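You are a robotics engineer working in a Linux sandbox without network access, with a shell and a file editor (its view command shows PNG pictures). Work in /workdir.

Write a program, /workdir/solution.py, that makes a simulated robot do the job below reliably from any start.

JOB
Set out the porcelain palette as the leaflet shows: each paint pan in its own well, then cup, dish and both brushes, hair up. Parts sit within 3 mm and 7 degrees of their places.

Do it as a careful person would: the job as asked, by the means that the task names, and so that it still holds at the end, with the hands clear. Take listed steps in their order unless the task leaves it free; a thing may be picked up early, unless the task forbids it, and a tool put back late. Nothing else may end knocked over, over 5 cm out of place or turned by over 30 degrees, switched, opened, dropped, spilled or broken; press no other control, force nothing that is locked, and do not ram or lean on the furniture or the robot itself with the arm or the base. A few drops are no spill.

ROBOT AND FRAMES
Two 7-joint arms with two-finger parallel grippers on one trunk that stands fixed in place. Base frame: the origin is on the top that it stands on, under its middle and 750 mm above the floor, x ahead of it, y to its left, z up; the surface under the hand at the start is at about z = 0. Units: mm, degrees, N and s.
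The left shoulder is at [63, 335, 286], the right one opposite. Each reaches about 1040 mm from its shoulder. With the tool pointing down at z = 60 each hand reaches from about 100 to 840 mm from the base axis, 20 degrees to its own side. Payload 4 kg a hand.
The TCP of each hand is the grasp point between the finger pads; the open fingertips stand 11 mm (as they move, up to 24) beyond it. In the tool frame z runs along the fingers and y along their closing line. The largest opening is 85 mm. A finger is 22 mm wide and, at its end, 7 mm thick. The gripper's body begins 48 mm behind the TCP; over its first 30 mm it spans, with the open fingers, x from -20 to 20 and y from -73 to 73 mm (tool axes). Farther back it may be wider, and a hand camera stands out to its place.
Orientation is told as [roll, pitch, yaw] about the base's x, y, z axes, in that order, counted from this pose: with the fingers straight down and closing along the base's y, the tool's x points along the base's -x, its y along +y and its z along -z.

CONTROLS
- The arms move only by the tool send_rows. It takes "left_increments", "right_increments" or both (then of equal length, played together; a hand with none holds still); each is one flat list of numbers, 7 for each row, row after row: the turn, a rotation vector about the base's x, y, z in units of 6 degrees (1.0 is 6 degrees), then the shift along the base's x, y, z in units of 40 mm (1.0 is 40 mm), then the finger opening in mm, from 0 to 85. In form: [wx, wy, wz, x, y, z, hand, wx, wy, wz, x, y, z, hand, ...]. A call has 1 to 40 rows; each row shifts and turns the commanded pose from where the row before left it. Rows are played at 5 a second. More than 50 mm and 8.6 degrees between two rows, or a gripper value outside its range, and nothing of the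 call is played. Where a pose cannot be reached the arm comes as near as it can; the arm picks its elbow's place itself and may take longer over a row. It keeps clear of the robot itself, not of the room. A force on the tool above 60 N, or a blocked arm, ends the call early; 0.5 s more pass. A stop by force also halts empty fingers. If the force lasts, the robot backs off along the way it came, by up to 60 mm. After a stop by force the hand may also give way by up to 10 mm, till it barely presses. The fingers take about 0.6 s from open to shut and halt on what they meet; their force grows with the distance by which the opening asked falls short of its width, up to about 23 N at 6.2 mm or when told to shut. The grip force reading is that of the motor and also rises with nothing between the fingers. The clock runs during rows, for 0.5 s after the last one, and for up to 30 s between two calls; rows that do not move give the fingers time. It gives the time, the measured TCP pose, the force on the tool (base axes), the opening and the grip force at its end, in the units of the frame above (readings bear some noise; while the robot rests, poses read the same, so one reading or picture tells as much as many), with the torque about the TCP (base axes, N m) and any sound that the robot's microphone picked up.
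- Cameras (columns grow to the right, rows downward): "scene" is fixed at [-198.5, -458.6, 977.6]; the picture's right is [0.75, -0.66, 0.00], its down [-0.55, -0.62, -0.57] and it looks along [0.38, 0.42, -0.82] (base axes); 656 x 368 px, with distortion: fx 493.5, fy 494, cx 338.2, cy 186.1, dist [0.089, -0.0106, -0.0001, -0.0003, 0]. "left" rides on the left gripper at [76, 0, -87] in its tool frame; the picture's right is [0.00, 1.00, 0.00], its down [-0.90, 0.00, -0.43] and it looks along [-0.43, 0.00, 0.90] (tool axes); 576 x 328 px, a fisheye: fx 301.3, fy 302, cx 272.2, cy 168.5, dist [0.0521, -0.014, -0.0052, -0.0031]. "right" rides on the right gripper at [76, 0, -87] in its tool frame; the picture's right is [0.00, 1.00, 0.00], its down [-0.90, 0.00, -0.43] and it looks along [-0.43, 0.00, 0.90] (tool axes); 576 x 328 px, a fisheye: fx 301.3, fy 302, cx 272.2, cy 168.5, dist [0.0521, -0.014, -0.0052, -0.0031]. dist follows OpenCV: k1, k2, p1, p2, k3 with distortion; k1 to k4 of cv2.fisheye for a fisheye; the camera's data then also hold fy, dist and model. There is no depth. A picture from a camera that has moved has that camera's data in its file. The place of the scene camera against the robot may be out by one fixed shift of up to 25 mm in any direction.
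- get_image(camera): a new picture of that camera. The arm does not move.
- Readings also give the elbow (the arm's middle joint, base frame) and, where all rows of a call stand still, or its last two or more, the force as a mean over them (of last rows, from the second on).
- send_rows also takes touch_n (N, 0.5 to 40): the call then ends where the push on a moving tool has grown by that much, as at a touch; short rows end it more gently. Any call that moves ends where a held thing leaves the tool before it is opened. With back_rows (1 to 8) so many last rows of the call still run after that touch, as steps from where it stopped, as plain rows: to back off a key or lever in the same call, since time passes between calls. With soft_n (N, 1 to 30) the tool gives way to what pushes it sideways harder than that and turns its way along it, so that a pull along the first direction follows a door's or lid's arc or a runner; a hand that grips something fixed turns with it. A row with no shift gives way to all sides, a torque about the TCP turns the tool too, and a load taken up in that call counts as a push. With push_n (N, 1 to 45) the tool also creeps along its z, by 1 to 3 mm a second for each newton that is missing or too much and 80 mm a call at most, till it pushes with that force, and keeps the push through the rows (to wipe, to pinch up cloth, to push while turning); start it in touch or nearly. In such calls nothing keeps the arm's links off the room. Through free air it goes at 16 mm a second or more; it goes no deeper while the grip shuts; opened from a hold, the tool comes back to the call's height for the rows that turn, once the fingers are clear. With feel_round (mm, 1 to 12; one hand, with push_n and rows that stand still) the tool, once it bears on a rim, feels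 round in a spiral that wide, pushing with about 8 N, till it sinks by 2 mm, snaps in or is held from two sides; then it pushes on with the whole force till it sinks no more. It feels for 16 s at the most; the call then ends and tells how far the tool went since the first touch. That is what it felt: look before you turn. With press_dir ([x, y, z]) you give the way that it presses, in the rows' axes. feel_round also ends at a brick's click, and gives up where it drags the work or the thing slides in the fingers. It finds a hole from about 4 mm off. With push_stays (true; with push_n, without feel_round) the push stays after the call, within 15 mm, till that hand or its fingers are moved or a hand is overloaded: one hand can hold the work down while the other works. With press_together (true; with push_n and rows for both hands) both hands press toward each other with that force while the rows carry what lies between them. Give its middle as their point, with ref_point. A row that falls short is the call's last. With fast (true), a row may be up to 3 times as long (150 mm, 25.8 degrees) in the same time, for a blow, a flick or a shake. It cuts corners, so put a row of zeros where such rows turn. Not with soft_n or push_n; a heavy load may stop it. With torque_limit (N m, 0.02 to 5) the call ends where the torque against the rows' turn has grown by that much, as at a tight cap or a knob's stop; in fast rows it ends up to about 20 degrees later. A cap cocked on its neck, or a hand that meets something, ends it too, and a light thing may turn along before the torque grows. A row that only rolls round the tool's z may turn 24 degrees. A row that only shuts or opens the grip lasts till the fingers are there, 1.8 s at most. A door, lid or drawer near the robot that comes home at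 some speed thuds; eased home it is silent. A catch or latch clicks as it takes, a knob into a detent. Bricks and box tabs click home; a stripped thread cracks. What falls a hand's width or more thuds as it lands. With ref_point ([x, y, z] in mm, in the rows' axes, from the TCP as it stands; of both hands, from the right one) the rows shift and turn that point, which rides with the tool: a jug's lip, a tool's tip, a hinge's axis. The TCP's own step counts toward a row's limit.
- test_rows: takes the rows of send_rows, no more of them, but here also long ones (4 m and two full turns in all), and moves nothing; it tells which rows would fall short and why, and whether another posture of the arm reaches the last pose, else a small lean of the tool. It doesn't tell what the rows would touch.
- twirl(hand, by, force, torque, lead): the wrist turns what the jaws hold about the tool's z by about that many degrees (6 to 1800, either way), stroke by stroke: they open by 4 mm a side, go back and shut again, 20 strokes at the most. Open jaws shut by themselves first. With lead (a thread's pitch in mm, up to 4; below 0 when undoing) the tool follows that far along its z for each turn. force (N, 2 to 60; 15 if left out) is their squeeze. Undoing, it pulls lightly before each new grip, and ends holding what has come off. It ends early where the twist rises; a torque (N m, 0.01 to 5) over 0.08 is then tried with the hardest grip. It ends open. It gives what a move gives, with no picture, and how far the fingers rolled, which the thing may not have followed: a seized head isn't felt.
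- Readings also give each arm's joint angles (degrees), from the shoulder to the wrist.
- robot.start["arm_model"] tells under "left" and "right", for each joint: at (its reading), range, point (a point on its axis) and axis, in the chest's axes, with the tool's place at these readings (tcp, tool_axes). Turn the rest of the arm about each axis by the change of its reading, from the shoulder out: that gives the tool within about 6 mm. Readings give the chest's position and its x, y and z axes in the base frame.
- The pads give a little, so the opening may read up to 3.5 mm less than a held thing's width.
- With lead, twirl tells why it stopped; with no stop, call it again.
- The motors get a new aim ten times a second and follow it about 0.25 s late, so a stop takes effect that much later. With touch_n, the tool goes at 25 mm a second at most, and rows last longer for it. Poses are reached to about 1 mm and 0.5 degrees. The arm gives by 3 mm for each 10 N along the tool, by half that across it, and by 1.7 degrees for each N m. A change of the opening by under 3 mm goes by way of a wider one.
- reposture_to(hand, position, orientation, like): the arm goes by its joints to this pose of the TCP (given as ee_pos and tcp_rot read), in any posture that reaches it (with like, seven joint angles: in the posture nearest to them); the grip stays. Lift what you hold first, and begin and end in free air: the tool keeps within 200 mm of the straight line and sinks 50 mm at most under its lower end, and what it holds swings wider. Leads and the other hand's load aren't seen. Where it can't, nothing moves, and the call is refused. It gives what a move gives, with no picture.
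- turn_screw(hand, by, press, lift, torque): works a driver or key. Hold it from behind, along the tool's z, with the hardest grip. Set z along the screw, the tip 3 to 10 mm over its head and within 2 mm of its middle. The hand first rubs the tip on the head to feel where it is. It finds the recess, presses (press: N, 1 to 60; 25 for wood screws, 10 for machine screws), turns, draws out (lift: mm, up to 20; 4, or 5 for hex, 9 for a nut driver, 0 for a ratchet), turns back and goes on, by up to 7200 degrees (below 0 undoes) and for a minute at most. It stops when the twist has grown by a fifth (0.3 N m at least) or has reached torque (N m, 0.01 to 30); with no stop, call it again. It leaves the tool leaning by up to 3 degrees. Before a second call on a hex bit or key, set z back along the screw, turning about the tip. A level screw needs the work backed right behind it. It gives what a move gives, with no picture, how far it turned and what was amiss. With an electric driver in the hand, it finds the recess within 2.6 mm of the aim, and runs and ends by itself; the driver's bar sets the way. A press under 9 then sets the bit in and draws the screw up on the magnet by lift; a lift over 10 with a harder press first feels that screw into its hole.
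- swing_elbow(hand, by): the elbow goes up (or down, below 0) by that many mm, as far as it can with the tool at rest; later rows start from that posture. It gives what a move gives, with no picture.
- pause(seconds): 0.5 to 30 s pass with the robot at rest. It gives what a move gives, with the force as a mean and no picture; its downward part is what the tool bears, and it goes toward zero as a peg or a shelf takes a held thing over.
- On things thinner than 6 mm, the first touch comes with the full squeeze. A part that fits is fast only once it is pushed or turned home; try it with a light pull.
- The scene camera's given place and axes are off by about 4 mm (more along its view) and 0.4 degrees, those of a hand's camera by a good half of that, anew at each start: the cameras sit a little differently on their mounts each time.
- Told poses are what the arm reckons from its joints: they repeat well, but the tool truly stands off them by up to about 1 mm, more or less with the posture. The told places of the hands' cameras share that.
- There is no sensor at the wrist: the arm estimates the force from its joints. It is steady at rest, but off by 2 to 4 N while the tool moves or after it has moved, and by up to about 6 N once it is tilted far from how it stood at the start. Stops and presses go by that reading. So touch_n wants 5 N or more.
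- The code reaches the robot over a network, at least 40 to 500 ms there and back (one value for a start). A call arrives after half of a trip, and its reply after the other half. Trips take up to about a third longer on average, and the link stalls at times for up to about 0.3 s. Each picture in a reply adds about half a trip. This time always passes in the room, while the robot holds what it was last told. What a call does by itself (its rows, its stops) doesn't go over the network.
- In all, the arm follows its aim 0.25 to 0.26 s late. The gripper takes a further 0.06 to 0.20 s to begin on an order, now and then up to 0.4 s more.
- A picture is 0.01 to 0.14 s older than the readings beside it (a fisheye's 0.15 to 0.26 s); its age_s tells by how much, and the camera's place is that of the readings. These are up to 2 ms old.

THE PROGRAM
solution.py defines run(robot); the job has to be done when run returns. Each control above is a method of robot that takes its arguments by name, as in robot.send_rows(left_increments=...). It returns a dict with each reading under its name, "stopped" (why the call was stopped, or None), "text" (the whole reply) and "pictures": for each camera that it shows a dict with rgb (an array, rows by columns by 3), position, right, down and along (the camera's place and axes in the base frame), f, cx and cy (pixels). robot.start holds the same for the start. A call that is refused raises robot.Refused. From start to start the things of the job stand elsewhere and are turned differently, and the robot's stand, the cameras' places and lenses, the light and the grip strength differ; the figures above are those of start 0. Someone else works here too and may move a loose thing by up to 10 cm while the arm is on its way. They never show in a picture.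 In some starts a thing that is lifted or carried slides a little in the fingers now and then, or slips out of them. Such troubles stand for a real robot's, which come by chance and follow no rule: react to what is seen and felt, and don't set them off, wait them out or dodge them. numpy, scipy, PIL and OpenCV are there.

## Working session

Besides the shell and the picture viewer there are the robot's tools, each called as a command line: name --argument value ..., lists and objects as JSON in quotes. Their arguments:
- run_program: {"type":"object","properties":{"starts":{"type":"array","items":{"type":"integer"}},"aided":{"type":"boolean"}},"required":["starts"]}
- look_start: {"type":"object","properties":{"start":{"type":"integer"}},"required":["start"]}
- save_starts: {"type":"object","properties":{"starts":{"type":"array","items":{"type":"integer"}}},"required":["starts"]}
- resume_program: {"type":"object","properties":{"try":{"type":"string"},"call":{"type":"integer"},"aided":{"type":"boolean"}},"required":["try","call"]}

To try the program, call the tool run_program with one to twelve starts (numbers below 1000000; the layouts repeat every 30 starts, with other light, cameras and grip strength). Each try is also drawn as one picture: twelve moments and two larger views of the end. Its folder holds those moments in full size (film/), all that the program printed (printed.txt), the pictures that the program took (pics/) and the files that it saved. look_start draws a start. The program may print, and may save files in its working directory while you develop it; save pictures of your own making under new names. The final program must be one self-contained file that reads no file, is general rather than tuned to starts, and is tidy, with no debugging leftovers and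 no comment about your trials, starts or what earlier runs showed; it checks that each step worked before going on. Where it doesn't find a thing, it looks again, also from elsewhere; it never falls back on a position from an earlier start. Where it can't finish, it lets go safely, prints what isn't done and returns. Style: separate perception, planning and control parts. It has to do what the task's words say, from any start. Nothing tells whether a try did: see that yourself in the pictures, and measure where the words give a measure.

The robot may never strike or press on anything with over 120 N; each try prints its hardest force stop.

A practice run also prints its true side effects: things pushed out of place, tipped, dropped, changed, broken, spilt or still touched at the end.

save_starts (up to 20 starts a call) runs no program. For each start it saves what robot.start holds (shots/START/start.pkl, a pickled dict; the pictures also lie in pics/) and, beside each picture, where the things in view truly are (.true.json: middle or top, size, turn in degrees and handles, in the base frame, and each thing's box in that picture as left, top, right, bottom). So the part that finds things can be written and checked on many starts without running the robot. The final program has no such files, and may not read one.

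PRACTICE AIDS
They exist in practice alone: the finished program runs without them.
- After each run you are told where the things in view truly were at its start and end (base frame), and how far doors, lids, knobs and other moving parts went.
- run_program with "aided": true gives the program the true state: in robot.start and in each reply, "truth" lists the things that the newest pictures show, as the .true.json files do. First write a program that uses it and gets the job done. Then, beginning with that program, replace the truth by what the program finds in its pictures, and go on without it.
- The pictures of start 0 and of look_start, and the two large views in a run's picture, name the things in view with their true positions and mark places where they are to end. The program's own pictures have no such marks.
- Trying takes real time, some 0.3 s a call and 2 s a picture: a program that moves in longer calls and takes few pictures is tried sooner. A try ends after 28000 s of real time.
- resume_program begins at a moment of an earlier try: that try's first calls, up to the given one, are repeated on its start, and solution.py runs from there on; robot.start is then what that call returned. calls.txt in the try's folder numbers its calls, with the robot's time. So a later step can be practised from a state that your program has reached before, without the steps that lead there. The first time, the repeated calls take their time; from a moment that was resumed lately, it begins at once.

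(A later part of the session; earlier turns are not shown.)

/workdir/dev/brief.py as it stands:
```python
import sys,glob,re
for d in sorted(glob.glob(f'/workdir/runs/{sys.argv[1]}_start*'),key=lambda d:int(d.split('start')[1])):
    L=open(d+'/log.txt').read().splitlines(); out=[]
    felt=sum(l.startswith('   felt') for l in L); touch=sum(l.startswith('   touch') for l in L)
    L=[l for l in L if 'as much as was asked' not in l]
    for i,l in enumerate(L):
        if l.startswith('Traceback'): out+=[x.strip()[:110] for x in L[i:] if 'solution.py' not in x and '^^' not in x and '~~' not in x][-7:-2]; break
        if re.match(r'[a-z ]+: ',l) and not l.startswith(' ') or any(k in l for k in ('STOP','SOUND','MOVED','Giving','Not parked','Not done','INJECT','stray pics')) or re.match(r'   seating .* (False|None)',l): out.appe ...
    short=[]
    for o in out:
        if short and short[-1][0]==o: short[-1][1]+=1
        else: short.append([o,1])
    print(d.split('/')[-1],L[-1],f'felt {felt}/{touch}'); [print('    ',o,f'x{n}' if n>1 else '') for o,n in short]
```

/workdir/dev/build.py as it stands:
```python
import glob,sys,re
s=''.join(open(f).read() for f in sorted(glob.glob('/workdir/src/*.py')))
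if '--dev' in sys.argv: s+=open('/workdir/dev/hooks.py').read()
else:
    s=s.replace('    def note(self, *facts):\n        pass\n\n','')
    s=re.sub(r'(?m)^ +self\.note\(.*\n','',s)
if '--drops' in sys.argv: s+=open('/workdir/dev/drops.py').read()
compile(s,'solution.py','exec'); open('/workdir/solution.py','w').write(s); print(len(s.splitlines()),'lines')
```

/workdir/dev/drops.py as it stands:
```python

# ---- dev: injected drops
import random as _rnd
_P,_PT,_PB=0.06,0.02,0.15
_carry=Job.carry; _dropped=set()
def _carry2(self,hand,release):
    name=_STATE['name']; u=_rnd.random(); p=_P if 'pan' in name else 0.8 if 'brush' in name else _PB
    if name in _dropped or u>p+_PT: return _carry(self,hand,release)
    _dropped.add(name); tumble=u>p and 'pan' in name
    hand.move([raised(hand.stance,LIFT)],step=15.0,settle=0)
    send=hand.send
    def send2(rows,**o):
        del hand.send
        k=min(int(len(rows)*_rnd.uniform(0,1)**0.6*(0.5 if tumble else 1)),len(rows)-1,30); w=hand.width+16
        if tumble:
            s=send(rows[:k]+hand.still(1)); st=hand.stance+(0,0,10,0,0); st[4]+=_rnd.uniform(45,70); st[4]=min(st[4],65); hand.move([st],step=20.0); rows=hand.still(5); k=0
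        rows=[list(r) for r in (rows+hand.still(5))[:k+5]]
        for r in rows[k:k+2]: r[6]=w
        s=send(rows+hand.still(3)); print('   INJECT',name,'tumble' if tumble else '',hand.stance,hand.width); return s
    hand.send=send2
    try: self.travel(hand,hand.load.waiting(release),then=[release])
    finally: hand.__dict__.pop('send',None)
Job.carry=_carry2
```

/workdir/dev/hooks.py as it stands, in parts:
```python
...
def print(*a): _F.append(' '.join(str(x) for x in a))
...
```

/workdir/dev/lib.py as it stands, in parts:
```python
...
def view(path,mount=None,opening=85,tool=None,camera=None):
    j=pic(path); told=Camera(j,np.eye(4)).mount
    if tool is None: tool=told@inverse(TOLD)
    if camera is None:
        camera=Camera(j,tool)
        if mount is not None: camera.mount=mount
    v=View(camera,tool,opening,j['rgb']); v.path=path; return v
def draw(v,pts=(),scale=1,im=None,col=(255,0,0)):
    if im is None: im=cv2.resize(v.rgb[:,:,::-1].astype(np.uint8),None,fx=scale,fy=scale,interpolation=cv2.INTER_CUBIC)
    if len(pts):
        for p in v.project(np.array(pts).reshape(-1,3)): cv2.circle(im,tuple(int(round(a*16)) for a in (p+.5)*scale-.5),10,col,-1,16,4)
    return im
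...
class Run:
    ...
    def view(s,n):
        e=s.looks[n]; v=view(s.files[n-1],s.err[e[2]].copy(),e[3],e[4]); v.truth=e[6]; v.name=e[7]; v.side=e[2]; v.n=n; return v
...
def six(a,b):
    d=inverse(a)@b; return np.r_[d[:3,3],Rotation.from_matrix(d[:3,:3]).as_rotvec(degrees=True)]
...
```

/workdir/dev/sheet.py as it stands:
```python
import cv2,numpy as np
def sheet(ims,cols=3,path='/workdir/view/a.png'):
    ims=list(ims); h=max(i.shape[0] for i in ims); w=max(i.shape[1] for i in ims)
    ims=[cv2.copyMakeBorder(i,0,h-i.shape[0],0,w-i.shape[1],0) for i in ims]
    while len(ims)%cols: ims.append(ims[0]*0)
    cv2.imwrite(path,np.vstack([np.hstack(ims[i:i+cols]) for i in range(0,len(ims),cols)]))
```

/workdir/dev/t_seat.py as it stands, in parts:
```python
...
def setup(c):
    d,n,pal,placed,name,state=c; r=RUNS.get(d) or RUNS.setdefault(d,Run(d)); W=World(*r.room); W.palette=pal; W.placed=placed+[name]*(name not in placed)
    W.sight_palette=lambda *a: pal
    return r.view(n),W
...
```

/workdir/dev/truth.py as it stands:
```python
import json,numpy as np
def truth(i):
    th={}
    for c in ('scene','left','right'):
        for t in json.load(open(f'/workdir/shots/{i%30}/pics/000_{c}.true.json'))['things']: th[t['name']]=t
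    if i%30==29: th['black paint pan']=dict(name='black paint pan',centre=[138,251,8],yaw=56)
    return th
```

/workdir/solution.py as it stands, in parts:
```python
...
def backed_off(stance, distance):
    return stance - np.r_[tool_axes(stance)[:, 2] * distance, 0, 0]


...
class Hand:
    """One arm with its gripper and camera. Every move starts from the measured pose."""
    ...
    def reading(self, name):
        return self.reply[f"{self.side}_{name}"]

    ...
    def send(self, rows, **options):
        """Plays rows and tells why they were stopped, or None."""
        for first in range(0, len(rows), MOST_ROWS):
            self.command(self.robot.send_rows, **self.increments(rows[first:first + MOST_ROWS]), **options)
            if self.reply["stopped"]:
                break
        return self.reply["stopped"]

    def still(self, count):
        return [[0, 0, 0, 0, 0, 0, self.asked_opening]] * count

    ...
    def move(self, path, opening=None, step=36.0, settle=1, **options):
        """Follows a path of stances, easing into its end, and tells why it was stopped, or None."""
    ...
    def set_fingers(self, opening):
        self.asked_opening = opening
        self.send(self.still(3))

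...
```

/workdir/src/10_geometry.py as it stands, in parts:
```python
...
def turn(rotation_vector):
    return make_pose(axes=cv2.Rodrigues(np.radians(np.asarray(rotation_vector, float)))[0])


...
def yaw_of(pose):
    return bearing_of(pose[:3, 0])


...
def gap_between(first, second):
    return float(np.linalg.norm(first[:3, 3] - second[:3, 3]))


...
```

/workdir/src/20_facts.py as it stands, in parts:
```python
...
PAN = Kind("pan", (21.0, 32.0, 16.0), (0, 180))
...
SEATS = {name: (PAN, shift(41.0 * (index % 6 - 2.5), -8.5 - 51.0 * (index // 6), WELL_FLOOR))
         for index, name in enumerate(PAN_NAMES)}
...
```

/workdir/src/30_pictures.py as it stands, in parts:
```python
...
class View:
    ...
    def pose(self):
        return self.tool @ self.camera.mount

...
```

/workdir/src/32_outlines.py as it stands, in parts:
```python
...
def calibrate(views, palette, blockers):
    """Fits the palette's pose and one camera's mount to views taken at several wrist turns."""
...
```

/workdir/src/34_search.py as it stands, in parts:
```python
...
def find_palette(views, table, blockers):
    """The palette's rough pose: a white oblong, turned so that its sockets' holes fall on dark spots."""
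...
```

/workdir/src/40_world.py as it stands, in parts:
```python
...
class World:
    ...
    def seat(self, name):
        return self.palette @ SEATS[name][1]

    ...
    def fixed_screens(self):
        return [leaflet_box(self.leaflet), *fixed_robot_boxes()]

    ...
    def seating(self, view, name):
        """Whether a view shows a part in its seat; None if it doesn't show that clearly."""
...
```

```bash
cd /workdir && python3 dev/brief.py 017 | grep -v "seating" | cut -c1-150 | awk 'NR<=75'; grep -A14 "^teal pan" runs/017_start93/log.txt | cut -c1-170 | head -30; grep "seating teal" runs/017_start93/log.txt | cut -c1-110
```

```text
017_start91 END 1063.0 16 cpu 64 felt 1/15
     INJECT green pan  [444.7  95.8  83.8  -1.6   0.1] 0.0 
     green pan: it slipped from the fingers 
     stray pics [51, 52, 53] False share 0.0 true ([445.0, 96.0, 17.0], 0) 
     green pan: it isn't where it was seen 
     stray pics [56, 57, 58] False share 0.23 true ([445.0, 96.0, 17.0], 0) 
     stray pics [59, 60, 61] False share 0.0 true ([445.0, 96.0, 17.0], 0) 
     stray pics [62, 63, 64] False share 0.0 true ([445.0, 96.0, 17.0], 0) 
     stray pics [65, 66, 67] False share 0.0 true ([445.0, 96.0, 17.0], 0) 
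     stray pics [68, 69, 70] False share 0.0 true ([445.0, 96.0, 17.0], 0) 
     stray pics [71, 72, 73] False share 0.0 true ([445.0, 96.0, 17.0], 0) 
     stray pics [75, 76, 77] (array([444.77,  94.72,  15.88]), 7) share 0.68 true ([445.0, 96.0, 17.0], 0) 
     INJECT cup  [460.9 334.3 101.8 -60.8  -0.1] 0.0 
     cup: it slipped from the fingers 
     stray pics [104, 105, 106] False share 0.58 true ([528.0, 416.0, 25.0], 0) 
     INJECT red brush  [266.6 217.5 182.2  -0.3  67.8] 0.0 
     red brush: it slipped from the fingers 
     stray pics [123, 124, 125] (array([389.27, 203.75,  18.8 ]), 89) share 0.49 true ([385.0, 202.0, 21.0], 89) 
     INJECT black brush  [382.5  -95.8  105.1   10.79  -8.1 ] 0.0 
     black brush: it slipped from the fingers 
     stray pics [134, 135, 136] (array([ 473.16, -224.  ,   19.08]), 89) share 0.71 true None 
017_start93 END 855.5 16 cpu 38 felt 9/17
     MOVED pic 12 porcelain palette [388.0, 62.0, 23.0] -91.0 -> [394.0, 149.0, 23.0] -91.0 0 
     INJECT green pan  [385.1   6.4  83.8   4.7   0.2] 0.0 
     green pan: it slipped from the fingers 
     stray pics [55, 56, 57] False share 0.68 true ([412.0, -103.0, 8.0], 0) 
     green pan: it isn't in its seat 
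     stray pics [70, 71, 72] (array([335.26, 208.63,  18.7 ]), 12) share 0.74 true ([335.0, 209.0, 19.0], 15) 
     MOVED pic 73 green paint pan [335.0, 209.0, 19.0] 89.0 -> [240.0, 86.0, 8.0] 89.0 0 
017_start94 END 693.3 16 cpu 39 felt 0/16
     INJECT black brush  [273.3  -76.5  142.9  -35.23   9.4 ] 0.0 
     black brush: it slipped from the fingers 
     stray pics [92, 93, 94] False share 0.79 true None 
     stray pics [95, 96, 97] False share 0.05 true None 
017_start95 END 2710.8 14 cpu 225 felt 1/15
     MOVED pic 12 porcelain palette [370.0, -140.0, 23.0] -90.0 -> [341.0, -133.0, 23.0] -89.0 0 
     INJECT yellow pan  [330.4 -31.   83.4   0.8  -0.1] 0.0 
     yellow pan: it slipped from the fingers 
     stray pics [26, 27, 28] (array([ 332.59, -134.7 ,   22.25]), 3) share 0.66 true ([332.0, -134.0, 24.0], 0) 
     INJECT red pan  [ 332.7 -111.6   82.6   90.5   -0.1] 0.0 
     red pan: it slipped from the fingers 
     stray pics [44, 45, 46] (array([ 333.14, -157.56,   21.33]), 17) share 0.66 true ([333.0, -157.0, 23.0], 24) 
     INJECT pink pan tumble [ 164.9  -105.2    89.7   -34.18   36.5 ] 0.0 
     pink pan: it slipped from the fingers 
     stray pics [55, 56, 57] (array([ 236.73, -150.12,   14.91]), 161) share 0.66 true ([235.0, -149.0, 15.0], 150) 
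     pink pan: it isn't where it was seen 
     stray pics [60, 61, 62] (array([201.56, -91.61,  18.54]), 95) share 0.56 true ([203.0, -91.0, 16.0], 90) 
     INJECT dish  [ 393.4 -114.    95.5   90.4   -0.3] 0.0 
     dish: it slipped from the fingers 
     stray pics [120, 121, 122] False share 0.13 true ([323.0, -95.0, 35.0], 0) 
     red pan: it isn't in its seat 
     stray pics [154, 155, 156] False share 0.0 true ([332.0, -113.0, 17.0], 0) 
     stray pics [157, 158, 159] False share 0.0 true ([332.0, -113.0, 17.0], 0) 
     stray pics [160, 161, 162] False share 0.0 true ([332.0, -113.0, 17.0], 0) 
     stray pics [163, 164, 165] False share 0.0 true ([332.0, -113.0, 17.0], 0) 
     stray pics [167, 168, 169] False share 0.04 true ([332.0, -113.0, 17.0], 0) 
     stray pics [171, 172, 173] False share 0.12 true ([332.0, -113.0, 17.0], 0) 
     stray pics [175, 176, 177] False share 0.06 true ([332.0, -113.0, 17.0], 0) 
     stray pics [179, 180, 181] False share 0.03 true ([332.0, -113.0, 17.0], 0) 
     stray pics [185, 186, 187] False share 0.24 true ([332.0, -113.0, 17.0], 0) 
     stray pics [191, 192, 193] False share 0.12 true ([332.0, -113.0, 17.0], 0) 
     stray pics [195, 196, 197] False share 0.15 true ([332.0, -113.0, 17.0], 0) 
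     stray pics [200, 201, 202] False share 0.04 true ([332.0, -113.0, 17.0], 0) 
     stray pics [204, 205] False share 0.03 true ([332.0, -113.0, 17.0], 0) 
     stray pics [208, 209, 210] False share 0.15 true ([332.0, -113.0, 17.0], 0) 
     stray pics [212, 213, 214] False share 0.1 true ([332.0, -113.0, 17.0], 0) 
     stray pics [216, 217, 218] False share 0.0 true ([332.0, -113.0, 17.0], 0) 
     stray pics [233, 234, 235] False share 0.18 true ([323.0, -95.0, 35.0], 0) 
     stray pics [238, 239, 240] False share 0.15 true ([323.0, -95.0, 35.0], 0) 
     stray pics [269, 270, 271] False share 0.05 true ([332.0, -113.0, 17.0], 0) 
     stray pics [272, 273, 274] False share 0.0 true ([332.0, -113.0, 17.0], 0) 
     stray pics [275, 276, 277] False share 0.03 true ([332.0, -113.0, 17.0], 0) 
     stray pics [278, 279, 280] False share 0.0 true ([332.0, -113.0, 17.0], 0) 
     stray pics [282, 283, 284] False share 0.06 true ([332.0, -113.0, 17.0], 0) 
     stray pics [286, 287, 288] False share 0.02 true ([332.0, -113.0, 17.0], 0) 
teal pan 314.0
   pick right [226.08 -20.23  31.5   38.92   0.  ] 43.0 pic 46 j3 -28.8
   gripped pic 47 w 20.9 d [ 0.54 -0.01 -0.05] [ 0.   -0.02 -0.  ] 21 26 true-est [0.32 0.2  0.05] tilt 0
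   over seat pic 48 w 20.9 d [-0.02 -0.05 -0.01] [-0.   -0.05 -0.  ] 25 26 true-est [ 0.56  0.93 -0.04] tilt 0
   pal 304 310 304 310 [ 1.2  -2.62 -0.07  0.02  0.11 -0.03]
   touch [0.37 0.82 6.46 0.09 0.11]
   again [-0.55 -1.06  4.5   0.08 -0.19]
   felt [-0.45 -4.06 -0.3   0.79  0.11] None
   over seat pic 49 w 20.9 d [0.   0.35 0.03] [-0.   -0.01  0.01] 18 18 true-est [ 0.27  0.71 -0.29] tilt 2
   placed pic 50 (array([ 2.34,  0.25, 10.5 ]), 24)
   seating teal pan True pic 50 29 40 [ 1.63 -0.9   0.33  0.07  0.12 -0.32]
green pan 358.1
   pick right [ 456.48 -291.47   31.5    13.77    0.  ] 43.0 pic 51 j3 -21.0
   gripped pic 52 w 21.1 d [-0.15  0.02  0.05] [-0.    0.01  0.  ] 16 24 true-est [-0.2  -0.33 -0.05] tilt 0
   INJECT green pan  [385.1   6.4  83.8   4.7   0.2] 0.0
   seating teal pan True pic 50 29 40 [ 1.63 -0.9   0.33  0.07  0.12 -0.32]
   seating teal pan False pic 94 20 40 [-3.   -0.63 -0.   -0.03 -0.02  1.1 ]
   seating teal pan True pic 95 32 40 [ 1.94 -0.08  0.18 -0.01 -0.04 -1.38]
   seating teal pan False pic 100 19 40 [-2.68 -0.74 -0.07 -0.03 -0.02 -0.19]
   seating teal pan True pic 101 33 40 [ 1.86 -0.2   0.36 -0.03 -0.04 -1.03]
   seating teal pan False pic 107 18 40 [-2.84 -0.26 -0.02 -0.03 -0.01 -0.35]
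   seating teal pan True pic 108 32 40 [ 1.89 -0.2   0.35  0.01 -0.04 -0.43]
   seating teal pan False pic 117 20 40 [-2.59 -0.64 -0.05 -0.01 -0.02  0.43]
   seating teal pan True pic 118 30 40 [ 1.76 -0.14  0.28  0.01 -0.03 -0.62]
```

```bash
cd /workdir && grep -h "cal \|palette \[" runs/017_start9[356]/log.txt runs/015_start82/log.txt | cut -c1-140; echo; grep "touch \|again \|felt \|pick " runs/017_start93/log.txt | cut -c1-70 | head -44; grep -n "feel_round" runs/017_start93/calls.txt | head -5 | cut -c1-250
```

```text
   MOVED pic 12 porcelain palette [388.0, 62.0, 23.0] -91.0 -> [394.0, 149.0, 23.0] -91.0 0
   cal right [393.83 148.52   0.  ] -91.44 [ 72.47   2.67 -84.33]
   cal left [393.44 148.32   0.  ] -91.16 [ 73.61   0.03 -86.65]
   MOVED pic 12 porcelain palette [370.0, -140.0, 23.0] -90.0 -> [341.0, -133.0, 23.0] -89.0 0
   cal right [ 340.58 -133.18    0.  ] -89.42 [ 76.42  -1.07 -87.77]
   cal left [ 340.23 -132.96    0.  ] -89.24 [ 73.37  -3.42 -84.9 ]
   MOVED pic 12 porcelain palette [292.0, 150.0, 23.0] -79.0 -> [223.0, 177.0, 23.0] -80.0 0
   cal right [221.91 177.33   0.  ] -79.54 [ 71.18   4.4  -83.83]
   cal left [222.56 177.56   0.  ] -79.75 [ 75.58   2.99 -83.2 ]
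   MOVED pic 12 porcelain palette [374.0, -15.0, 23.0] -96.0 -> [346.0, 37.0, 23.0] -96.0 0
   cal right [346.    36.26   0.  ] -96.27 [ 74.59   2.07 -88.97]
   cal left [345.71  36.75   0.  ] -96.44 [ 76.86  -0.09 -88.67]

   pick right [ 266.05 -425.29   33.81  -97.7   -20.  ] 43.0 pic 19 j3
   touch [-0.37  0.75 -0.49 -0.24 -0.29]
   pick left [223.61  62.62  31.5  -36.67   0.  ] 43.0 pic 23 j3 -18.3
   touch [ 0.41  0.26 -0.16  0.16 -0.09]
   pick left [ 301.6  -146.92   31.5    27.05    0.  ] 43.0 pic 27 j3 
   touch [-0.15 -0.01 -0.27  0.2   0.05]
   pick right [252.07 164.1   31.5   80.78   0.  ] 43.0 pic 31 j3 -40.
   touch [ 0.05 -0.03  6.34  0.14  0.1 ]
   again [-0.5   0.28  5.8   0.15 -0.  ]
   felt [-0.1  -1.72 -0.8   0.35 -0.3 ] stopped in row 2 (right hand):
   pick right [142.18 328.48  33.81  -6.49 -20.  ] 43.0 pic 36 j3 -24.
   touch [-0.03 -0.69  5.12  0.22 -0.33]
   again [ 0.01  0.45  7.3  -0.08  0.27]
   felt [ 0.91 -0.75  0.7   0.39  0.07] stopped in row 2 (right hand):
   pick right [ 382.73 -197.34   31.5    63.97    0.  ] 43.0 pic 41 j3
   touch [ 0.62  0.07  6.22  0.17 -0.06]
   again [-0.64  0.48  6.   -0.13  0.04]
   felt [-0.74 -2.42 -0.3   1.07  0.04] stopped in row 2 (right hand):
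   pick right [226.08 -20.23  31.5   38.92   0.  ] 43.0 pic 46 j3 -28.
   touch [0.37 0.82 6.46 0.09 0.11]
   again [-0.55 -1.06  4.5   0.08 -0.19]
   felt [-0.45 -4.06 -0.3   0.79  0.11] None
   pick right [ 456.48 -291.47   31.5    13.77    0.  ] 43.0 pic 51 j3
   pick right [ 412.22 -101.53   31.5    15.12    0.  ] 43.0 pic 58 j3
   touch [ 0.37  0.82  6.34 -0.11 -0.01]
   again [-0.28 -1.06  4.3  -0.11  0.19]
   felt [-0.08 -2.26 -0.4   0.7   0.29] None
   pick right [335.26 208.63  41.07  89.18   0.  ] 46.0 pic 72 j3 -20.
   pick right [240.21  88.21  31.5   -1.57   0.  ] 43.0 pic 73 j3 2.8
   touch [0.16 0.21 6.35 0.4  0.27]
   again [ 0.11  0.52  6.   -0.11 -0.13]
   felt [-0.69 -1.88 -0.7  -0.11 -0.13] stopped in row 2 (right hand):
   pick left [ 462.98 -125.9    31.5    17.79    0.  ] 43.0 pic 78 j3 
   touch [ 0.05 -0.17  0.19  0.33  0.01]
   pick left [ 181.45 -113.19   31.5   -82.93    0.  ] 43.0 pic 82 j3 
   touch [ 0.52  0.24 -0.22 -0.2  -0.29]
   pick left [412.99 318.26  31.5   22.2    0.  ] 43.0 pic 86 j3 32.2
   touch [ 0.08 -0.14  0.38  0.01 -0.2 ]
   pick left [545.02 249.91  33.05 -59.16  10.  ] 43.0 pic 90 j3 -11.3
   touch [ 0.13  0.56 -0.22  0.31 -0.22]
   pick left [450.28 383.16  49.   -60.16   0.  ] 72.0 pic 96 j3 12.2
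   touch [-0.15  0.33 -0.6  -0.    0.14]
   pick right [185.38 218.2   30.    71.42   0.  ] 72.0 pic 102 j3 -13
   touch [ 0.   -0.1   5.48 -0.16 -0.03]
```

```bash
cd /workdir/dev && cat > t_x.py <<'EOF'
from lib import *
for run in ('017_start93','017_start95','015_start82'):
    r=Run(run); W=World(*r.room)
    for side,ns in (('right',(11,12,13,14)),('right',(12,13,14))):
        vs=[r.view(n) for n in ns]; told=r.looks[11][5]; cam=vs[0].camera; cam.mount=told.copy()
        for v in vs: v.camera=cam
        found=find_palette(vs,W.table,W.fixed_screens())
        for g in (found,found@turn(Z*180),W.palette):
            fit,m=calibrate(vs,g,W.fixed_screens())
            print(run,[v.side[0] for v in vs],ns,fit.agreeing,fit.in_view,fit.pose[:3,3],round(yaw_of(fit.pose),2),six(told,m))
    print('   used',six(told,r.err['right']))
r=Run('017_start93'); sheet([draw(r.view(n)) for n in (11,12,13,14,49,50)])
EOF
python3 t_x.py
```

```text
017_start93 ['r', 'r', 'r', 'r'] (11, 12, 13, 14) 1145 1459 [393.83 148.52  -0.  ] -91.44 [ 3.27  1.15  2.65 -0.02 -0.71  0.29]
017_start93 ['r', 'r', 'r', 'r'] (11, 12, 13, 14) 394 1372 [393.5  149.88   0.01] 89.08 [ 2.89 -0.01  2.29 -0.02 -0.34 -0.17]
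017_start93 ['r', 'r', 'r', 'r'] (11, 12, 13, 14) 1146 1459 [393.82 148.52  -0.  ] -91.44 [ 3.26  1.16  2.66 -0.02 -0.71  0.28]
017_start93 ['r', 'r', 'r'] (12, 13, 14) 952 1048 [394.29 149.44   0.  ] -90.83 [ 3.59  0.53  2.43 -0.07 -0.3  -0.22]
017_start93 ['r', 'r', 'r'] (12, 13, 14) 344 995 [394.33 149.52   0.  ] 89.17 [ 3.56  0.26  2.44 -0.12 -0.29 -0.22]
017_start93 ['r', 'r', 'r'] (12, 13, 14) 952 1048 [394.28 149.44   0.  ] -90.82 [ 3.59  0.53  2.43 -0.07 -0.3  -0.23]
   used [ 3.27  1.15  2.65 -0.02 -0.71  0.29]
017_start95 ['r', 'r', 'r', 'r'] (11, 12, 13, 14) 1118 1659 [ 340.58 -133.18   -0.  ] -89.42 [ 0.18  0.54 -1.52 -0.09  0.15  0.11]
017_start95 ['r', 'r', 'r', 'r'] (11, 12, 13, 14) 413 1471 [ 340.28 -132.99   -0.  ] 90.6 [-0.29  0.08 -1.64 -0.16  0.2   0.1 ]
017_start95 ['r', 'r', 'r', 'r'] (11, 12, 13, 14) 1121 1660 [ 340.55 -133.19   -0.  ] -89.43 [ 0.17  0.56 -1.51 -0.09  0.14  0.12]
017_start95 ['r', 'r', 'r'] (12, 13, 14) 1098 1181 [ 340.67 -133.26   -0.  ] -89.4 [ 0.24  0.59 -1.51 -0.1   0.17  0.1 ]
017_start95 ['r', 'r', 'r'] (12, 13, 14) 409 996 [ 340.32 -133.05   -0.  ] 90.6 [-0.28  0.11 -1.61 -0.16  0.21  0.11]
017_start95 ['r', 'r', 'r'] (12, 13, 14) 1098 1181 [ 340.67 -133.26   -0.  ] -89.39 [ 0.24  0.59 -1.51 -0.1   0.17  0.1 ]
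   used [ 0.18  0.54 -1.52 -0.09  0.15  0.11]
015_start82 ['r', 'r', 'r', 'r'] (11, 12, 13, 14) 927 1242 [346.    36.26  -0.01] -96.27 [ 1.17  1.64 -2.14 -0.07  0.12 -0.02]
015_start82 ['r', 'r', 'r', 'r'] (11, 12, 13, 14) 386 1033 [345.11  36.77  -0.01] 83.69 [ 0.29  0.28 -2.52 -0.24  0.17  0.04]
015_start82 ['r', 'r', 'r', 'r'] (11, 12, 13, 14) 926 1241 [346.    36.28  -0.01] -96.27 [ 1.18  1.63 -2.15 -0.08  0.12 -0.03]
015_start82 ['r', 'r', 'r'] (12, 13, 14) 913 1016 [345.85  36.29  -0.01] -96.31 [ 1.08  1.65 -2.13 -0.05  0.09  0.01]
015_start82 ['r', 'r', 'r'] (12, 13, 14) 381 809 [345.27  36.74  -0.01] 83.74 [ 0.39  0.24 -2.53 -0.26  0.19  0.  ]
015_start82 ['r', 'r', 'r'] (12, 13, 14) 913 1016 [345.85  36.29  -0.01] -96.31 [ 1.09  1.65 -2.13 -0.05  0.09  0.02]
   used [ 1.17  1.64 -2.14 -0.07  0.12 -0.02]
```

View /workdir/view/a.png

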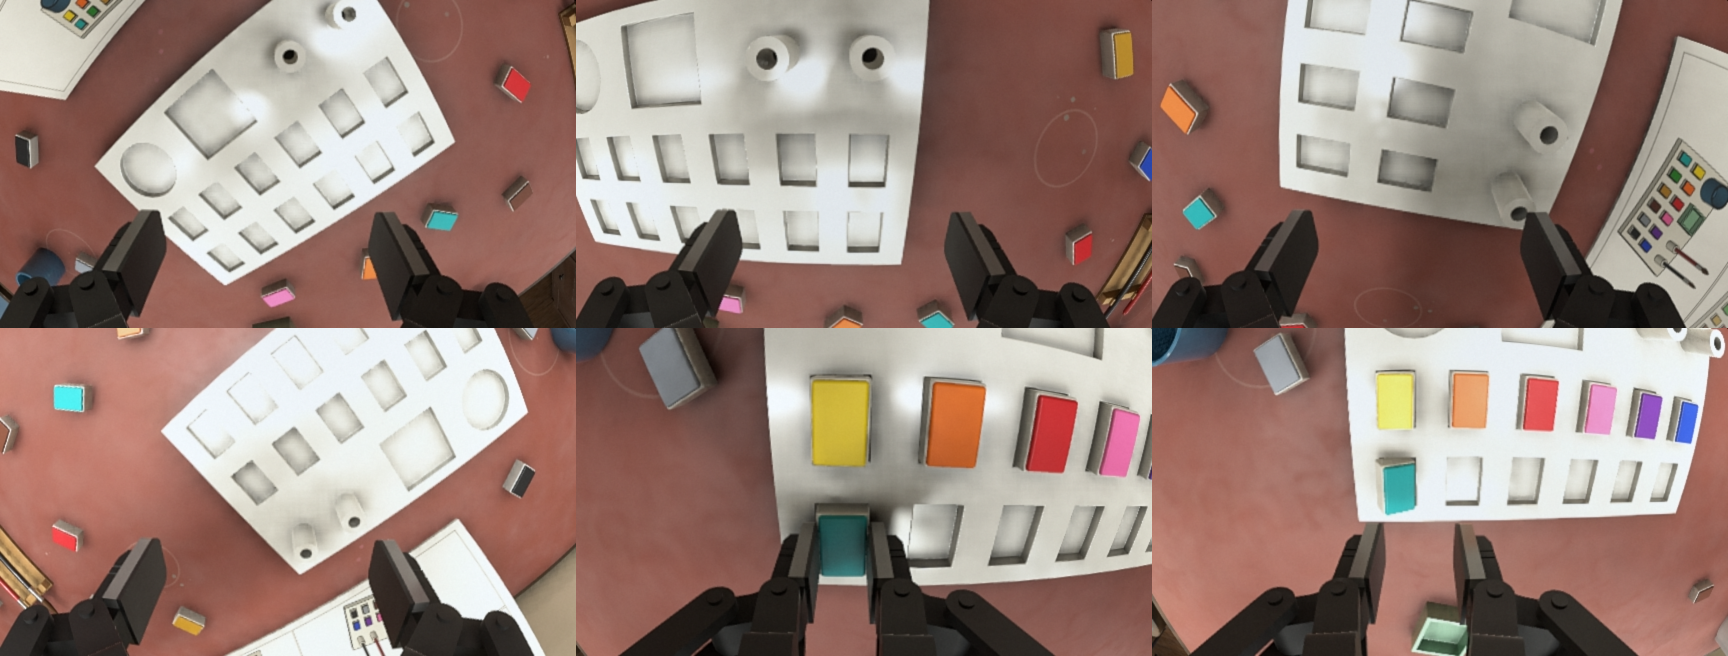

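```bash
cd /workdir && grep -i "feel" runs/017_start93/calls.txt | head -3 | cut -c1-300; head -c 600 runs/017_start93/calls.txt; echo; grep -h "   felt" runs/01[4-7]_*/log.txt | cut -c1-125 | awk '{$1=$1};1' | sort -t']' -k2 | awk 'NR%1==0' | tail -32; cat dev/t_seat.py; sed -n 1,40p dev/seatdata.py
```

```text
1 2.2 s send_rows
2 9.5 s reposture_to
3 14.9 s reposture_to
4 18.3 s send_rows
5 28.0 s reposture_to
6 30.1 s send_rows
7 30.2 s get_image
8 32.3 s send_rows
9 32.4 s get_image
10 35.2 s send_rows
11 35.3 s get_image
12 37.4 s send_rows
13 37.5 s get_image
14 42.0 s send_rows
15 42.2 s get_image
16 45.5 s send_rows
17 47.5 s send_rows
18 47.7 s get_image
19 49.8 s send_rows
20 49.9 s get_image
21 52.6 s send_rows
22 52.7 s get_image
23 54.8 s send_rows
24 55.0 s get_image
25 59.5 s send_rows
26 59.6 s get_image
27 62.9 s send_rows
28 66.8 s test_rows
29 70.9 s send_rows
30 71.0 s get_image
31
felt [ 0.11 -0.11 0.3 -1.01 0.28] None
felt [ 0.2 -1.4 0.7 0.07 -0.69] None
felt [-0. -2.43 4. -0.04 -0.03] None
felt [-0.08 -2.26 -0.4 0.7 0.29] None
felt [-0.45 -4.06 -0.3 0.79 0.11] None
felt [-1.48 -0.9 0.6 -0.01 0.23] None
felt [ 0.35 0.37 1.1 -0.29 0.16] stopped in row 2 (left hand): it sank and bears again, or is held from
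felt [ 1.86 2.45 -0.47 2.5 0.49] stopped in row 2 (left hand): it sank and bears again, or is held from
felt [ 2.55 -0.21 0. -0.4 0.8 ] stopped in row 2 (left hand): it sank and bears again, or is held from
felt [ 0.21 -1. 1.1 0.15 0.77] stopped in row 2 (right hand): it sank and bears again, or is held fro
felt [ 0.83 0.8 0. 0.74 -0.03] stopped in row 2 (right hand): it sank and bears again, or is held fro
felt [ 0.91 -0.75 0.7 0.39 0.07] stopped in row 2 (right hand): it sank and bears again, or is held fro
felt [-0.1 -1.72 -0.8 0.35 -0.3 ] stopped in row 2 (right hand): it sank and bears again, or is held fro
felt [-0.27 0.03 1.1 0.08 0.77] stopped in row 2 (right hand): it sank and bears again, or is held fro
felt [-0.38 0.21 0.5 -0.02 0.2 ] stopped in row 2 (right hand): it sank and bears again, or is held fro
felt [-0.58 -1.7 -1.15 -0.18 0.21] stopped in row 2 (right hand): it sank and bears again, or is held fro
felt [-0.69 -1.88 -0.7 -0.11 -0.13] stopped in row 2 (right hand): it sank and bears again, or is held fro
felt [-0.74 -2.42 -0.3 1.07 0.04] stopped in row 2 (right hand): it sank and bears again, or is held fro
felt [-0.97 -5.02 0.02 0. 0.55] stopped in row 2 (right hand): it sank and bears again, or is held fro
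felt [-3.24 -1.62 -0.64 -0.26 1.7 ] stopped in row 2 (right hand): it sank and bears again, or is held fro
felt [0.13 0.52 0.8 0.15 0.4 ] stopped in row 2 (right hand): it sank and bears again, or is held fro
from lib import *
import random
from collections import Counter,defaultdict
C=pickle.load(open('/workdir/dev/seat.pkl','rb')); random.seed(1)
C=[c for c in C if not(SEATS[c[4]][0] is PAN and c[5]=='in') or random.random()<0.3]
RUNS={}; LAST=[]
_fp=fit_pose
def spy(*a,**k):
    f=_fp(*a,**k); LAST[:]=[f]; return f
World.seating.__globals__['fit_pose']=spy
def setup(c):
    d,n,pal,placed,name,state=c; r=RUNS.get(d) or RUNS.setdefault(d,Run(d)); W=World(*r.room); W.palette=pal; W.placed=placed+[name]*(name not in placed)
    W.sight_palette=lambda *a: pal
    return r.view(n),W
def one(c):
    v,W=setup(c); LAST.clear(); res=W.seating(v,c[4]); return res,(LAST[0] if LAST else None)
if __name__=='__main__':
    from multiprocessing import Pool
    R=Pool(2).map(one,C,20); T=defaultdict(Counter)
    for c,(res,f) in zip(C,R): T[SEATS[c[4]][0].name,c[5]][res]+=1
    for k in sorted(T): print(k,dict(T[k]))
    bad=[(c,f) for c,(res,f) in zip(C,R) if res is not None and res!=(c[5]=='in') and (len(sys.argv)<2 or SEATS[c[4]][0].name+c[5] in sys.argv[1:])]
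    print(Counter((c[4],c[5]) for c,f in bad))
    random.shuffle(bad); ims=[]
    for c,f in bad[:24]:
        v,W=setup(c); k=SEATS[c[4]][0]; seat=W.seat(c[4]); mid=carry(seat,Z*k.size[2]/2); size=int(max(k.size[:2]+(k.size[2],))*1.7*300/gap_between(v.pose,seat)); 
        im=crop(v,mid,size,190/size,[(outline_points(v,k,f.pose if f else seat),(255,0,0))]); im=cv2.resize(im,(190,190))
        cv2.putText(im,f'{c[0][-2:]}/{c[1]} {c[4][:5]} {c[5]}',(2,12),0,.45,(0,160,0),1)
        if f: cv2.putText(im,f'{f.agreeing}/{f.in_view} {gap_between(f.pose,seat):.1f}',(2,185),0,.45,(0,160,0),1)
        ims.append(im)
    ims+=[np.zeros((190,190,3),np.uint8)]*(-len(ims)%6)
    if ims: cv2.imwrite('/workdir/view/a.png',np.vstack([np.hstack(ims[i:i+6]) for i in range(0,len(ims),6)]))
from lib import *
import os
def tname(n): return {'cup':'water cup','dish':'mixing dish','red brush':'red mop brush'}.get(n,n.replace(' pan',' paint pan'))
def cases(d,every=1):
    """(view, world, name, state) for views that show the palette"""
    r=Run(d)
    if not r.room: return
    table,leaflet,pal=r.room; known={}
    for n,e in r.looks.items():
        known.update({t['name']:t for t in e[6] or ()})
        tr={t['name']:t for t in e[6] or ()}
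        if n<20 or n%every or 'porcelain palette' not in tr or 0<e[3]<25 or 45<e[3]<53: continue
        v=r.view(n); p=tr['porcelain palette']; W=World(table,leaflet,flat_pose(*p['centre'][:2],0,p['yaw']))
        state={}
        for name,(k,s) in SEATS.items():
            t=known.get(tname(name))
            if t is None: continue
            off=np.linalg.norm(carry(W.seat(name),Z*k.size[2]/2)-t['centre'])
            state[name]='in' if off<4 and t['tilt']<6 else 'bad' if off<25 else 'empty'
        W.placed=[m for m in state if state[m]=='in']
        if W.sight_palette(v) is None or W.sight_palette(v) is None: continue
        for name in state:
            mid=carry(W.seat(name),Z*SEATS[name][0].size[2]/2)
            if v.frames(mid) and gap_between(v.pose,W.seat(name))<380 and v.slant(mid)<50: yield v,W,name,state[name]
def collect(d):
    out=[]; last=None
    for v,W,name,state in cases(d,2 if '013' in d else 1):
        if state=='empty' and (v.n+len(name))%3: continue
        out.append((d,v.n,W.palette.copy(),list(W.placed),name,state))
    return out
if __name__=='__main__':
    from multiprocessing import Pool
    ds=[os.path.basename(d) for a in sys.argv[1:] for d in sorted(glob.glob(f'/workdir/runs/{a}_start*'))]
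    C=sum(Pool(2).map(collect,ds,1),[]); pickle.dump(C,open('/workdir/dev/seat.pkl','wb'))
    from collections import Counter; print(Counter((SEATS[c[4]][0].name,c[5]) for c in C))
```

```bash
cd /workdir/dev && timeout 500 python3 seatdata.py 013 015 017 && cat > t_x.py <<'EOF'
from t_seat import *
C=[c for c in C if SEATS[c[4]][0] is PAN and c[5]!='empty']
def two(c):
    v,W=setup(c); LAST.clear(); res=W.seating(v,c[4])
    if not res: return None
    f=LAST[0]; seat=W.seat(c[4]); d=gap_between(v.pose,seat)
    return c[5],d,gap_between(f.pose,seat),f.support,c[0],c[1],c[4]
if __name__=='__main__':
    from multiprocessing import Pool
    R=[x for x in Pool(2).map(two,C,20) if x]
    for lo,hi in ((0,200),(200,270),(270,400)):
        g=np.array([x[2] for x in R if x[0]=='in' and lo<=x[1]<hi]); print(lo,hi,len(g),np.percentile(g,[50,90,97,99,100]))
    for x in R:
        if x[0]=='bad': print(x[4][-7:],x[5],x[6],round(x[1]),round(x[2],2),round(x[3],2),end=' | ')
EOF
timeout 300 python3 t_x.py
```

```text
Counter({('pan', 'in'): 7432, ('pan', 'empty'): 877, ('cup', 'in'): 341, ('dish', 'empty'): 204, ('dish', 'in'): 156, ('pan', 'bad'): 131, ('brush', 'empty'): 101, ('cup', 'empty'): 97, ('brush', 'in'): 59, ('cup', 'bad'): 7})
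0 200 165 [0.38 0.57 0.8  1.   1.47]
200 270 1031 [0.36 0.62 0.81 0.96 2.01]
270 400 846 [0.43 0.82 1.09 1.48 1.85]
start41 70 blue pan 247 2.18 1.0 | start45 42 pink pan 315 0.8 0.5 | start45 78 green pan 314 1.76 0.57 | start45 108 brown pan 138 1.15 0.88 | start93 50 teal pan 194 1.8 0.78 | start93 54 teal pan 364 1.19 0.62 | start93 62 teal pan 201 0.62 0.62 | start93 63 teal pan 226 1.43 0.62 | start93 63 green pan 210 1.65 0.7 | start93 64 teal pan 218 0.85 0.72 | start93 65 teal pan 205 1.5 0.62 | start93 66 teal pan 227 1.4 0.65 | start93 66 green pan 210 2.01 0.82 | start93 67 teal pan 219 0.79 0.82 | start93 68 teal pan 204 1.39 0.72 | start93 69 teal pan 320 0.97 0.6 | start93 70 teal pan 262 1.8 0.68 | start93 70 green pan 239 0.75 0.7 | start93 71 teal pan 250 1.22 0.62 | start93 72 teal pan 199 0.83 0.6 | start93 73 teal pan 246 1.15 0.86 | start93 77 teal pan 205 1.07 0.72 | start93 81 teal pan 218 0.94 0.62 | start93 85 teal pan 237 1.57 0.55 | start93 89 teal pan 260 1.98 0.6 | start93 93 teal pan 289 1.9 0.68 | start93 106 teal pan 217 1.63 0.62 | 
```

```bash
cd /workdir && awk '$2>325 && $2<360' runs/017_start93/calls.txt | tr '\n' ';'; python3 dev/build.py && cat >> solution.py <<'EOF'


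def run(robot):
    np.set_printoptions(suppress=True, precision=1)
    print(robot.start["text"][:700])
    hand = Hand(robot, "right"); hand.asked_opening = 0.0
    def show(t): print(t, hand.stance, "F", hand.reading("contact_force"), hand.reading("ft_torque"), hand.width)
    show("start")
    hand.send(hand.still(3)); show("still")
    hand.send(hand.still(4), soft_n=1); show("soft")
    hand.send(hand.still(3)); show("still")
    hand.set_fingers(30.0); show("open")
    print([(t["centre"], t["tilt"]) for t in robot.get_image(camera="right")["truth"] if "teal" in t["name"]])
    s = hand.stance; hand.move([backed_off(s, 12), backed_off(s, 70)], step=20.0); show("off")
    print([(t["centre"], t["tilt"]) for t in robot.get_image(camera="right")["truth"] if "teal" in t["name"]])
EOF
```

```text
195 329.0 s send_rows;196 329.1 s get_image;197 330.4 s send_rows;198 331.9 s send_rows;199 333.7 s send_rows;200 334.7 s send_rows;201 336.5 s send_rows;202 354.2 s send_rows;203 354.3 s get_image;204 356.2 s send_rows;205 358.1 s send_rows;206 358.2 s get_image;207 358.6 s test_rows;2279 lines
```

resume_program --try "017_start93" --call 202 --aided true

```text
start 93: the program ran to its end; ended at 362 s after 8 calls; force stops 0; side effects: none; picture: runs/018_start93/film.png
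truly, at the start (base frame, mm): porcelain palette middle [388.0, 62.0, 23.0], turned -91.0 degrees; yellow paint pan middle [264.0, -421.0, 8.0], turned -7.0 degrees; orange paint pan middle [223.0, 62.0, 8.0], turned 54.0 degrees; red paint pan middle [302.0, -147.0, 8.0], turned 118.0 degrees; pink paint pan middle [252.0, 164.0, 8.0], turned -9.0 degrees; purple paint pan middle [138.0, 327.0, 8.0], turned -95.0 degrees; blue paint pan middle [384.0, -198.0, 8.0], turned 154.0 degrees; teal paint pan middle [227.0, -22.0, 8.0], turned -50.0 degrees; green paint pan middle [456.0, -293.0, 8.0], turned 105.0 degrees; ochre paint pan middle [464.0, -125.0, 8.0], turned 108.0 degrees; brown paint pan middle [182.0, -113.0, 8.0], turned -173.0 degrees; grey paint pan middle [412.0, 320.0, 8.0], turned -68.0 degrees; black paint pan middle [546.0, 248.0, 8.0], turned 31.0 degrees; water cup middle [450.0, 384.0, 25.0], turned -71.0 degrees; mixing dish middle [187.0, 217.0, 10.0], turned -108.0 degrees; red mop brush middle [262.0, -311.0, 20.0], turned -95.0 degrees
truly, at the end (base frame, mm): porcelain palette middle [394.0, 148.0, 23.0], turned -91.0 degrees; yellow paint pan middle [387.0, 250.0, 17.0], turned -92.0 degrees; orange paint pan middle [386.0, 210.0, 17.0], turned 89.0 degrees; red paint pan middle [386.0, 168.0, 17.0], turned 89.0 degrees; pink paint pan middle [385.0, 127.0, 17.0], turned -91.0 degrees; purple paint pan middle [385.0, 87.0, 17.0], turned -91.0 degrees; blue paint pan middle [384.0, 45.0, 17.0], turned 90.0 degrees; teal paint pan middle [336.0, 252.0, 20.0], turned -91.0 degrees; green paint pan middle [456.0, -293.0, 8.0], turned 105.0 degrees; ochre paint pan middle [464.0, -125.0, 8.0], turned 108.0 degrees; brown paint pan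 middle [182.0, -113.0, 8.0], turned -173.0 degrees; grey paint pan middle [412.0, 320.0, 8.0], turned -68.0 degrees; black paint pan middle [546.0, 248.0, 8.0], turned 31.0 degrees; water cup middle [450.0, 384.0, 25.0], turned -71.0 degrees; mixing dish middle [187.0, 217.0, 10.0], turned -108.0 degrees; red mop brush middle [262.0, -311.0, 20.0], turned -95.0 degrees
time_s: 354.2
left_ee_pos: [339.7, 319.6, 500.2]
left_tcp_rot: [0.3, -0.1, 179.8]
left_contact_force: [0.6, 0.6, 0.5]
left_mean force: [0.97, 0.34, 0.11]
left_ft_torque: [0.04, -0.13, 0.0]
left_grip_width: 30.0
left_gripper_force: 0.0
left_joint angles: [1.8, -2.3, 0.3, 73.1, -0.3, 109.3, -1.4]
left_elbow: [43.1, 336.0, 706.0]
right_ee_pos: [334.9, 250.2, 41.9]
right_tcp_rot: [-1.5, 0.3, 179.3]
right_contact_force: [0.2, 14.9, 5.1]
right_mean force: [-1.07, -0.02, 7.62]
right_ft_torque: [0.02, 0.11, 0.17]
right_grip_width: 20.9
right_gripper_force: 39.5
right_joint angles: [58.7, 59.7, -13.4, 60.0, 13.0, 60.1, -72.5]
right_elbow: [253.1, -23.0, 499.0]
right joints allow a turn about the tool
start [334.9 250.2  41.9  -0.7   0.3] F [0.2, 14.9, 5.1] [0.02, 0.11, 0.17] 20.9
still [334.9 250.1  41.9  -0.7   0.3] F [0.3, 14.7, 5.3] [0.02, 0.1, 0.17] 20.9
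soft [334.8 250.1  41.9  -0.7   0.3] F [0.3, 14.7, 5.3] [-0.02, 0.13, 0.18] 20.9
still [334.8 250.1  41.9  -0.7   0.3] F [0.2, 14.5, 5.2] [0.0, 0.15, 0.19] 20.9
open [334.9 250.3  42.   -0.7   0.3] F [-0.9, 1.6, 0.0] [-0.23, 0.09, 0.1] 29.5
[([336.0, 251.0, 17.0], 0)]
off [335.4 239.9 104.1  -0.7   0. ] F [-2.3, -0.5, -2.2] [-0.04, -0.35, 0.07] 30.0
[([336.0, 252.0, 20.0], 23)]
```

```bash
cd /workdir && python3 dev/build.py && cat >> solution.py <<'EOF'


def run(robot):
    np.set_printoptions(suppress=True, precision=1)
    print([l for l in robot.start["text"].splitlines()[20:] if "camera" not in l][:6])
    hand = Hand(robot, "right"); hand.asked_opening = 0.0
    def show(t): print(t, hand.stance, "F", hand.reading("contact_force"), hand.reply["stopped"], [l[:200] for l in hand.reply["text"].splitlines() if not l.startswith(("left", "right", "time", "chest"))])
    hand.set_fingers(30.0); show("open")
    s = hand.stance
    for d in (4, 12, 30, 50, 70):
        hand.move([backed_off(s, d)], step=20.0); show(d)
    left = Hand(robot, "left"); left.asked_opening = 30.0
    left.move([left.stance + (-20, 150, 30, 0, 0)]); print(left.stance)
    hand.reply = left.reply
    hand.move([backed_off(s, 70)], step=20.0); show("again")
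    print([(t["centre"], t["tilt"]) for t in robot.get_image(camera="right")["truth"] if "teal" in t["name"]])
EOF
```

```text
2279 lines
```

resume_program --try "017_start93" --call 202 --aided true

```text
start 93: the program ran to its end; ended at 366 s after 11 calls; force stops 0; side effects: none; picture: runs/019_start93/film.png
truly, at the start (base frame, mm): porcelain palette middle [388.0, 62.0, 23.0], turned -91.0 degrees; yellow paint pan middle [264.0, -421.0, 8.0], turned -7.0 degrees; orange paint pan middle [223.0, 62.0, 8.0], turned 54.0 degrees; red paint pan middle [302.0, -147.0, 8.0], turned 118.0 degrees; pink paint pan middle [252.0, 164.0, 8.0], turned -9.0 degrees; purple paint pan middle [138.0, 327.0, 8.0], turned -95.0 degrees; blue paint pan middle [384.0, -198.0, 8.0], turned 154.0 degrees; teal paint pan middle [227.0, -22.0, 8.0], turned -50.0 degrees; green paint pan middle [456.0, -293.0, 8.0], turned 105.0 degrees; ochre paint pan middle [464.0, -125.0, 8.0], turned 108.0 degrees; brown paint pan middle [182.0, -113.0, 8.0], turned -173.0 degrees; grey paint pan middle [412.0, 320.0, 8.0], turned -68.0 degrees; black paint pan middle [546.0, 248.0, 8.0], turned 31.0 degrees; water cup middle [450.0, 384.0, 25.0], turned -71.0 degrees; mixing dish middle [187.0, 217.0, 10.0], turned -108.0 degrees; red mop brush middle [262.0, -311.0, 20.0], turned -95.0 degrees
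truly, at the end (base frame, mm): porcelain palette middle [394.0, 148.0, 23.0], turned -91.0 degrees; yellow paint pan middle [387.0, 250.0, 17.0], turned -92.0 degrees; orange paint pan middle [387.0, 210.0, 17.0], turned 89.0 degrees; red paint pan middle [386.0, 168.0, 17.0], turned 89.0 degrees; pink paint pan middle [385.0, 127.0, 17.0], turned -91.0 degrees; purple paint pan middle [385.0, 87.0, 17.0], turned -91.0 degrees; blue paint pan middle [384.0, 45.0, 17.0], turned 90.0 degrees; teal paint pan middle [335.0, 251.0, 20.0], turned -91.0 degrees; green paint pan middle [456.0, -293.0, 8.0], turned 105.0 degrees; ochre paint pan middle [464.0, -125.0, 8.0], turned 108.0 degrees; brown paint pan middle [182.0, -113.0, 8.0], turned -173.0 degrees; grey paint pan middle [412.0, 320.0, 8.0], turned -68.0 degrees; black paint pan middle [546.0, 248.0, 8.0], turned 31.0 degrees; water cup middle [450.0, 384.0, 25.0], turned -71.0 degrees; mixing dish middle [187.0, 217.0, 10.0], turned -108.0 degrees; red mop brush middle [262.0, -311.0, 20.0], turned -95.0 degrees
['the right tool went since the first touch: [0.1, -3.0, 0.3]', 'chest position: [-0.1, 0.0, 286.0]', 'chest axes: [[1.0, 0.0, 0.0001], [0.0, 1.0, 0.0001], [-0.0001, -0.0001, 1.0]]']
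open [334.9 250.4  42.   -0.7   0.3] F [0.2, 2.0, 0.6] None []
4 [335.9 245.8  41.2  -0.6   0.5] F [-1.2, 10.3, -1.1] None []
12 [334.9 244.8  50.3  -0.6  -0. ] F [-2.5, 0.0, -1.1] None []
30 [335.  250.4  72.5  -1.2   0.1] F [-2.2, 1.0, -1.3] None []
50 [334.4 250.3  91.9  -0.7   0.5] F [-0.1, 1.4, -1.2] None []
70 [334.6 250.2 111.7  -0.7   0.5] F [-2.5, 0.5, -1.5] None []
[319.5 470.4 530.6  -0.2  -0.1]
again [334.3 250.4 111.6  -0.7   0. ] F [-1.8, -0.2, -0.9] None []
[([335.0, 251.0, 20.0], 21)]
```

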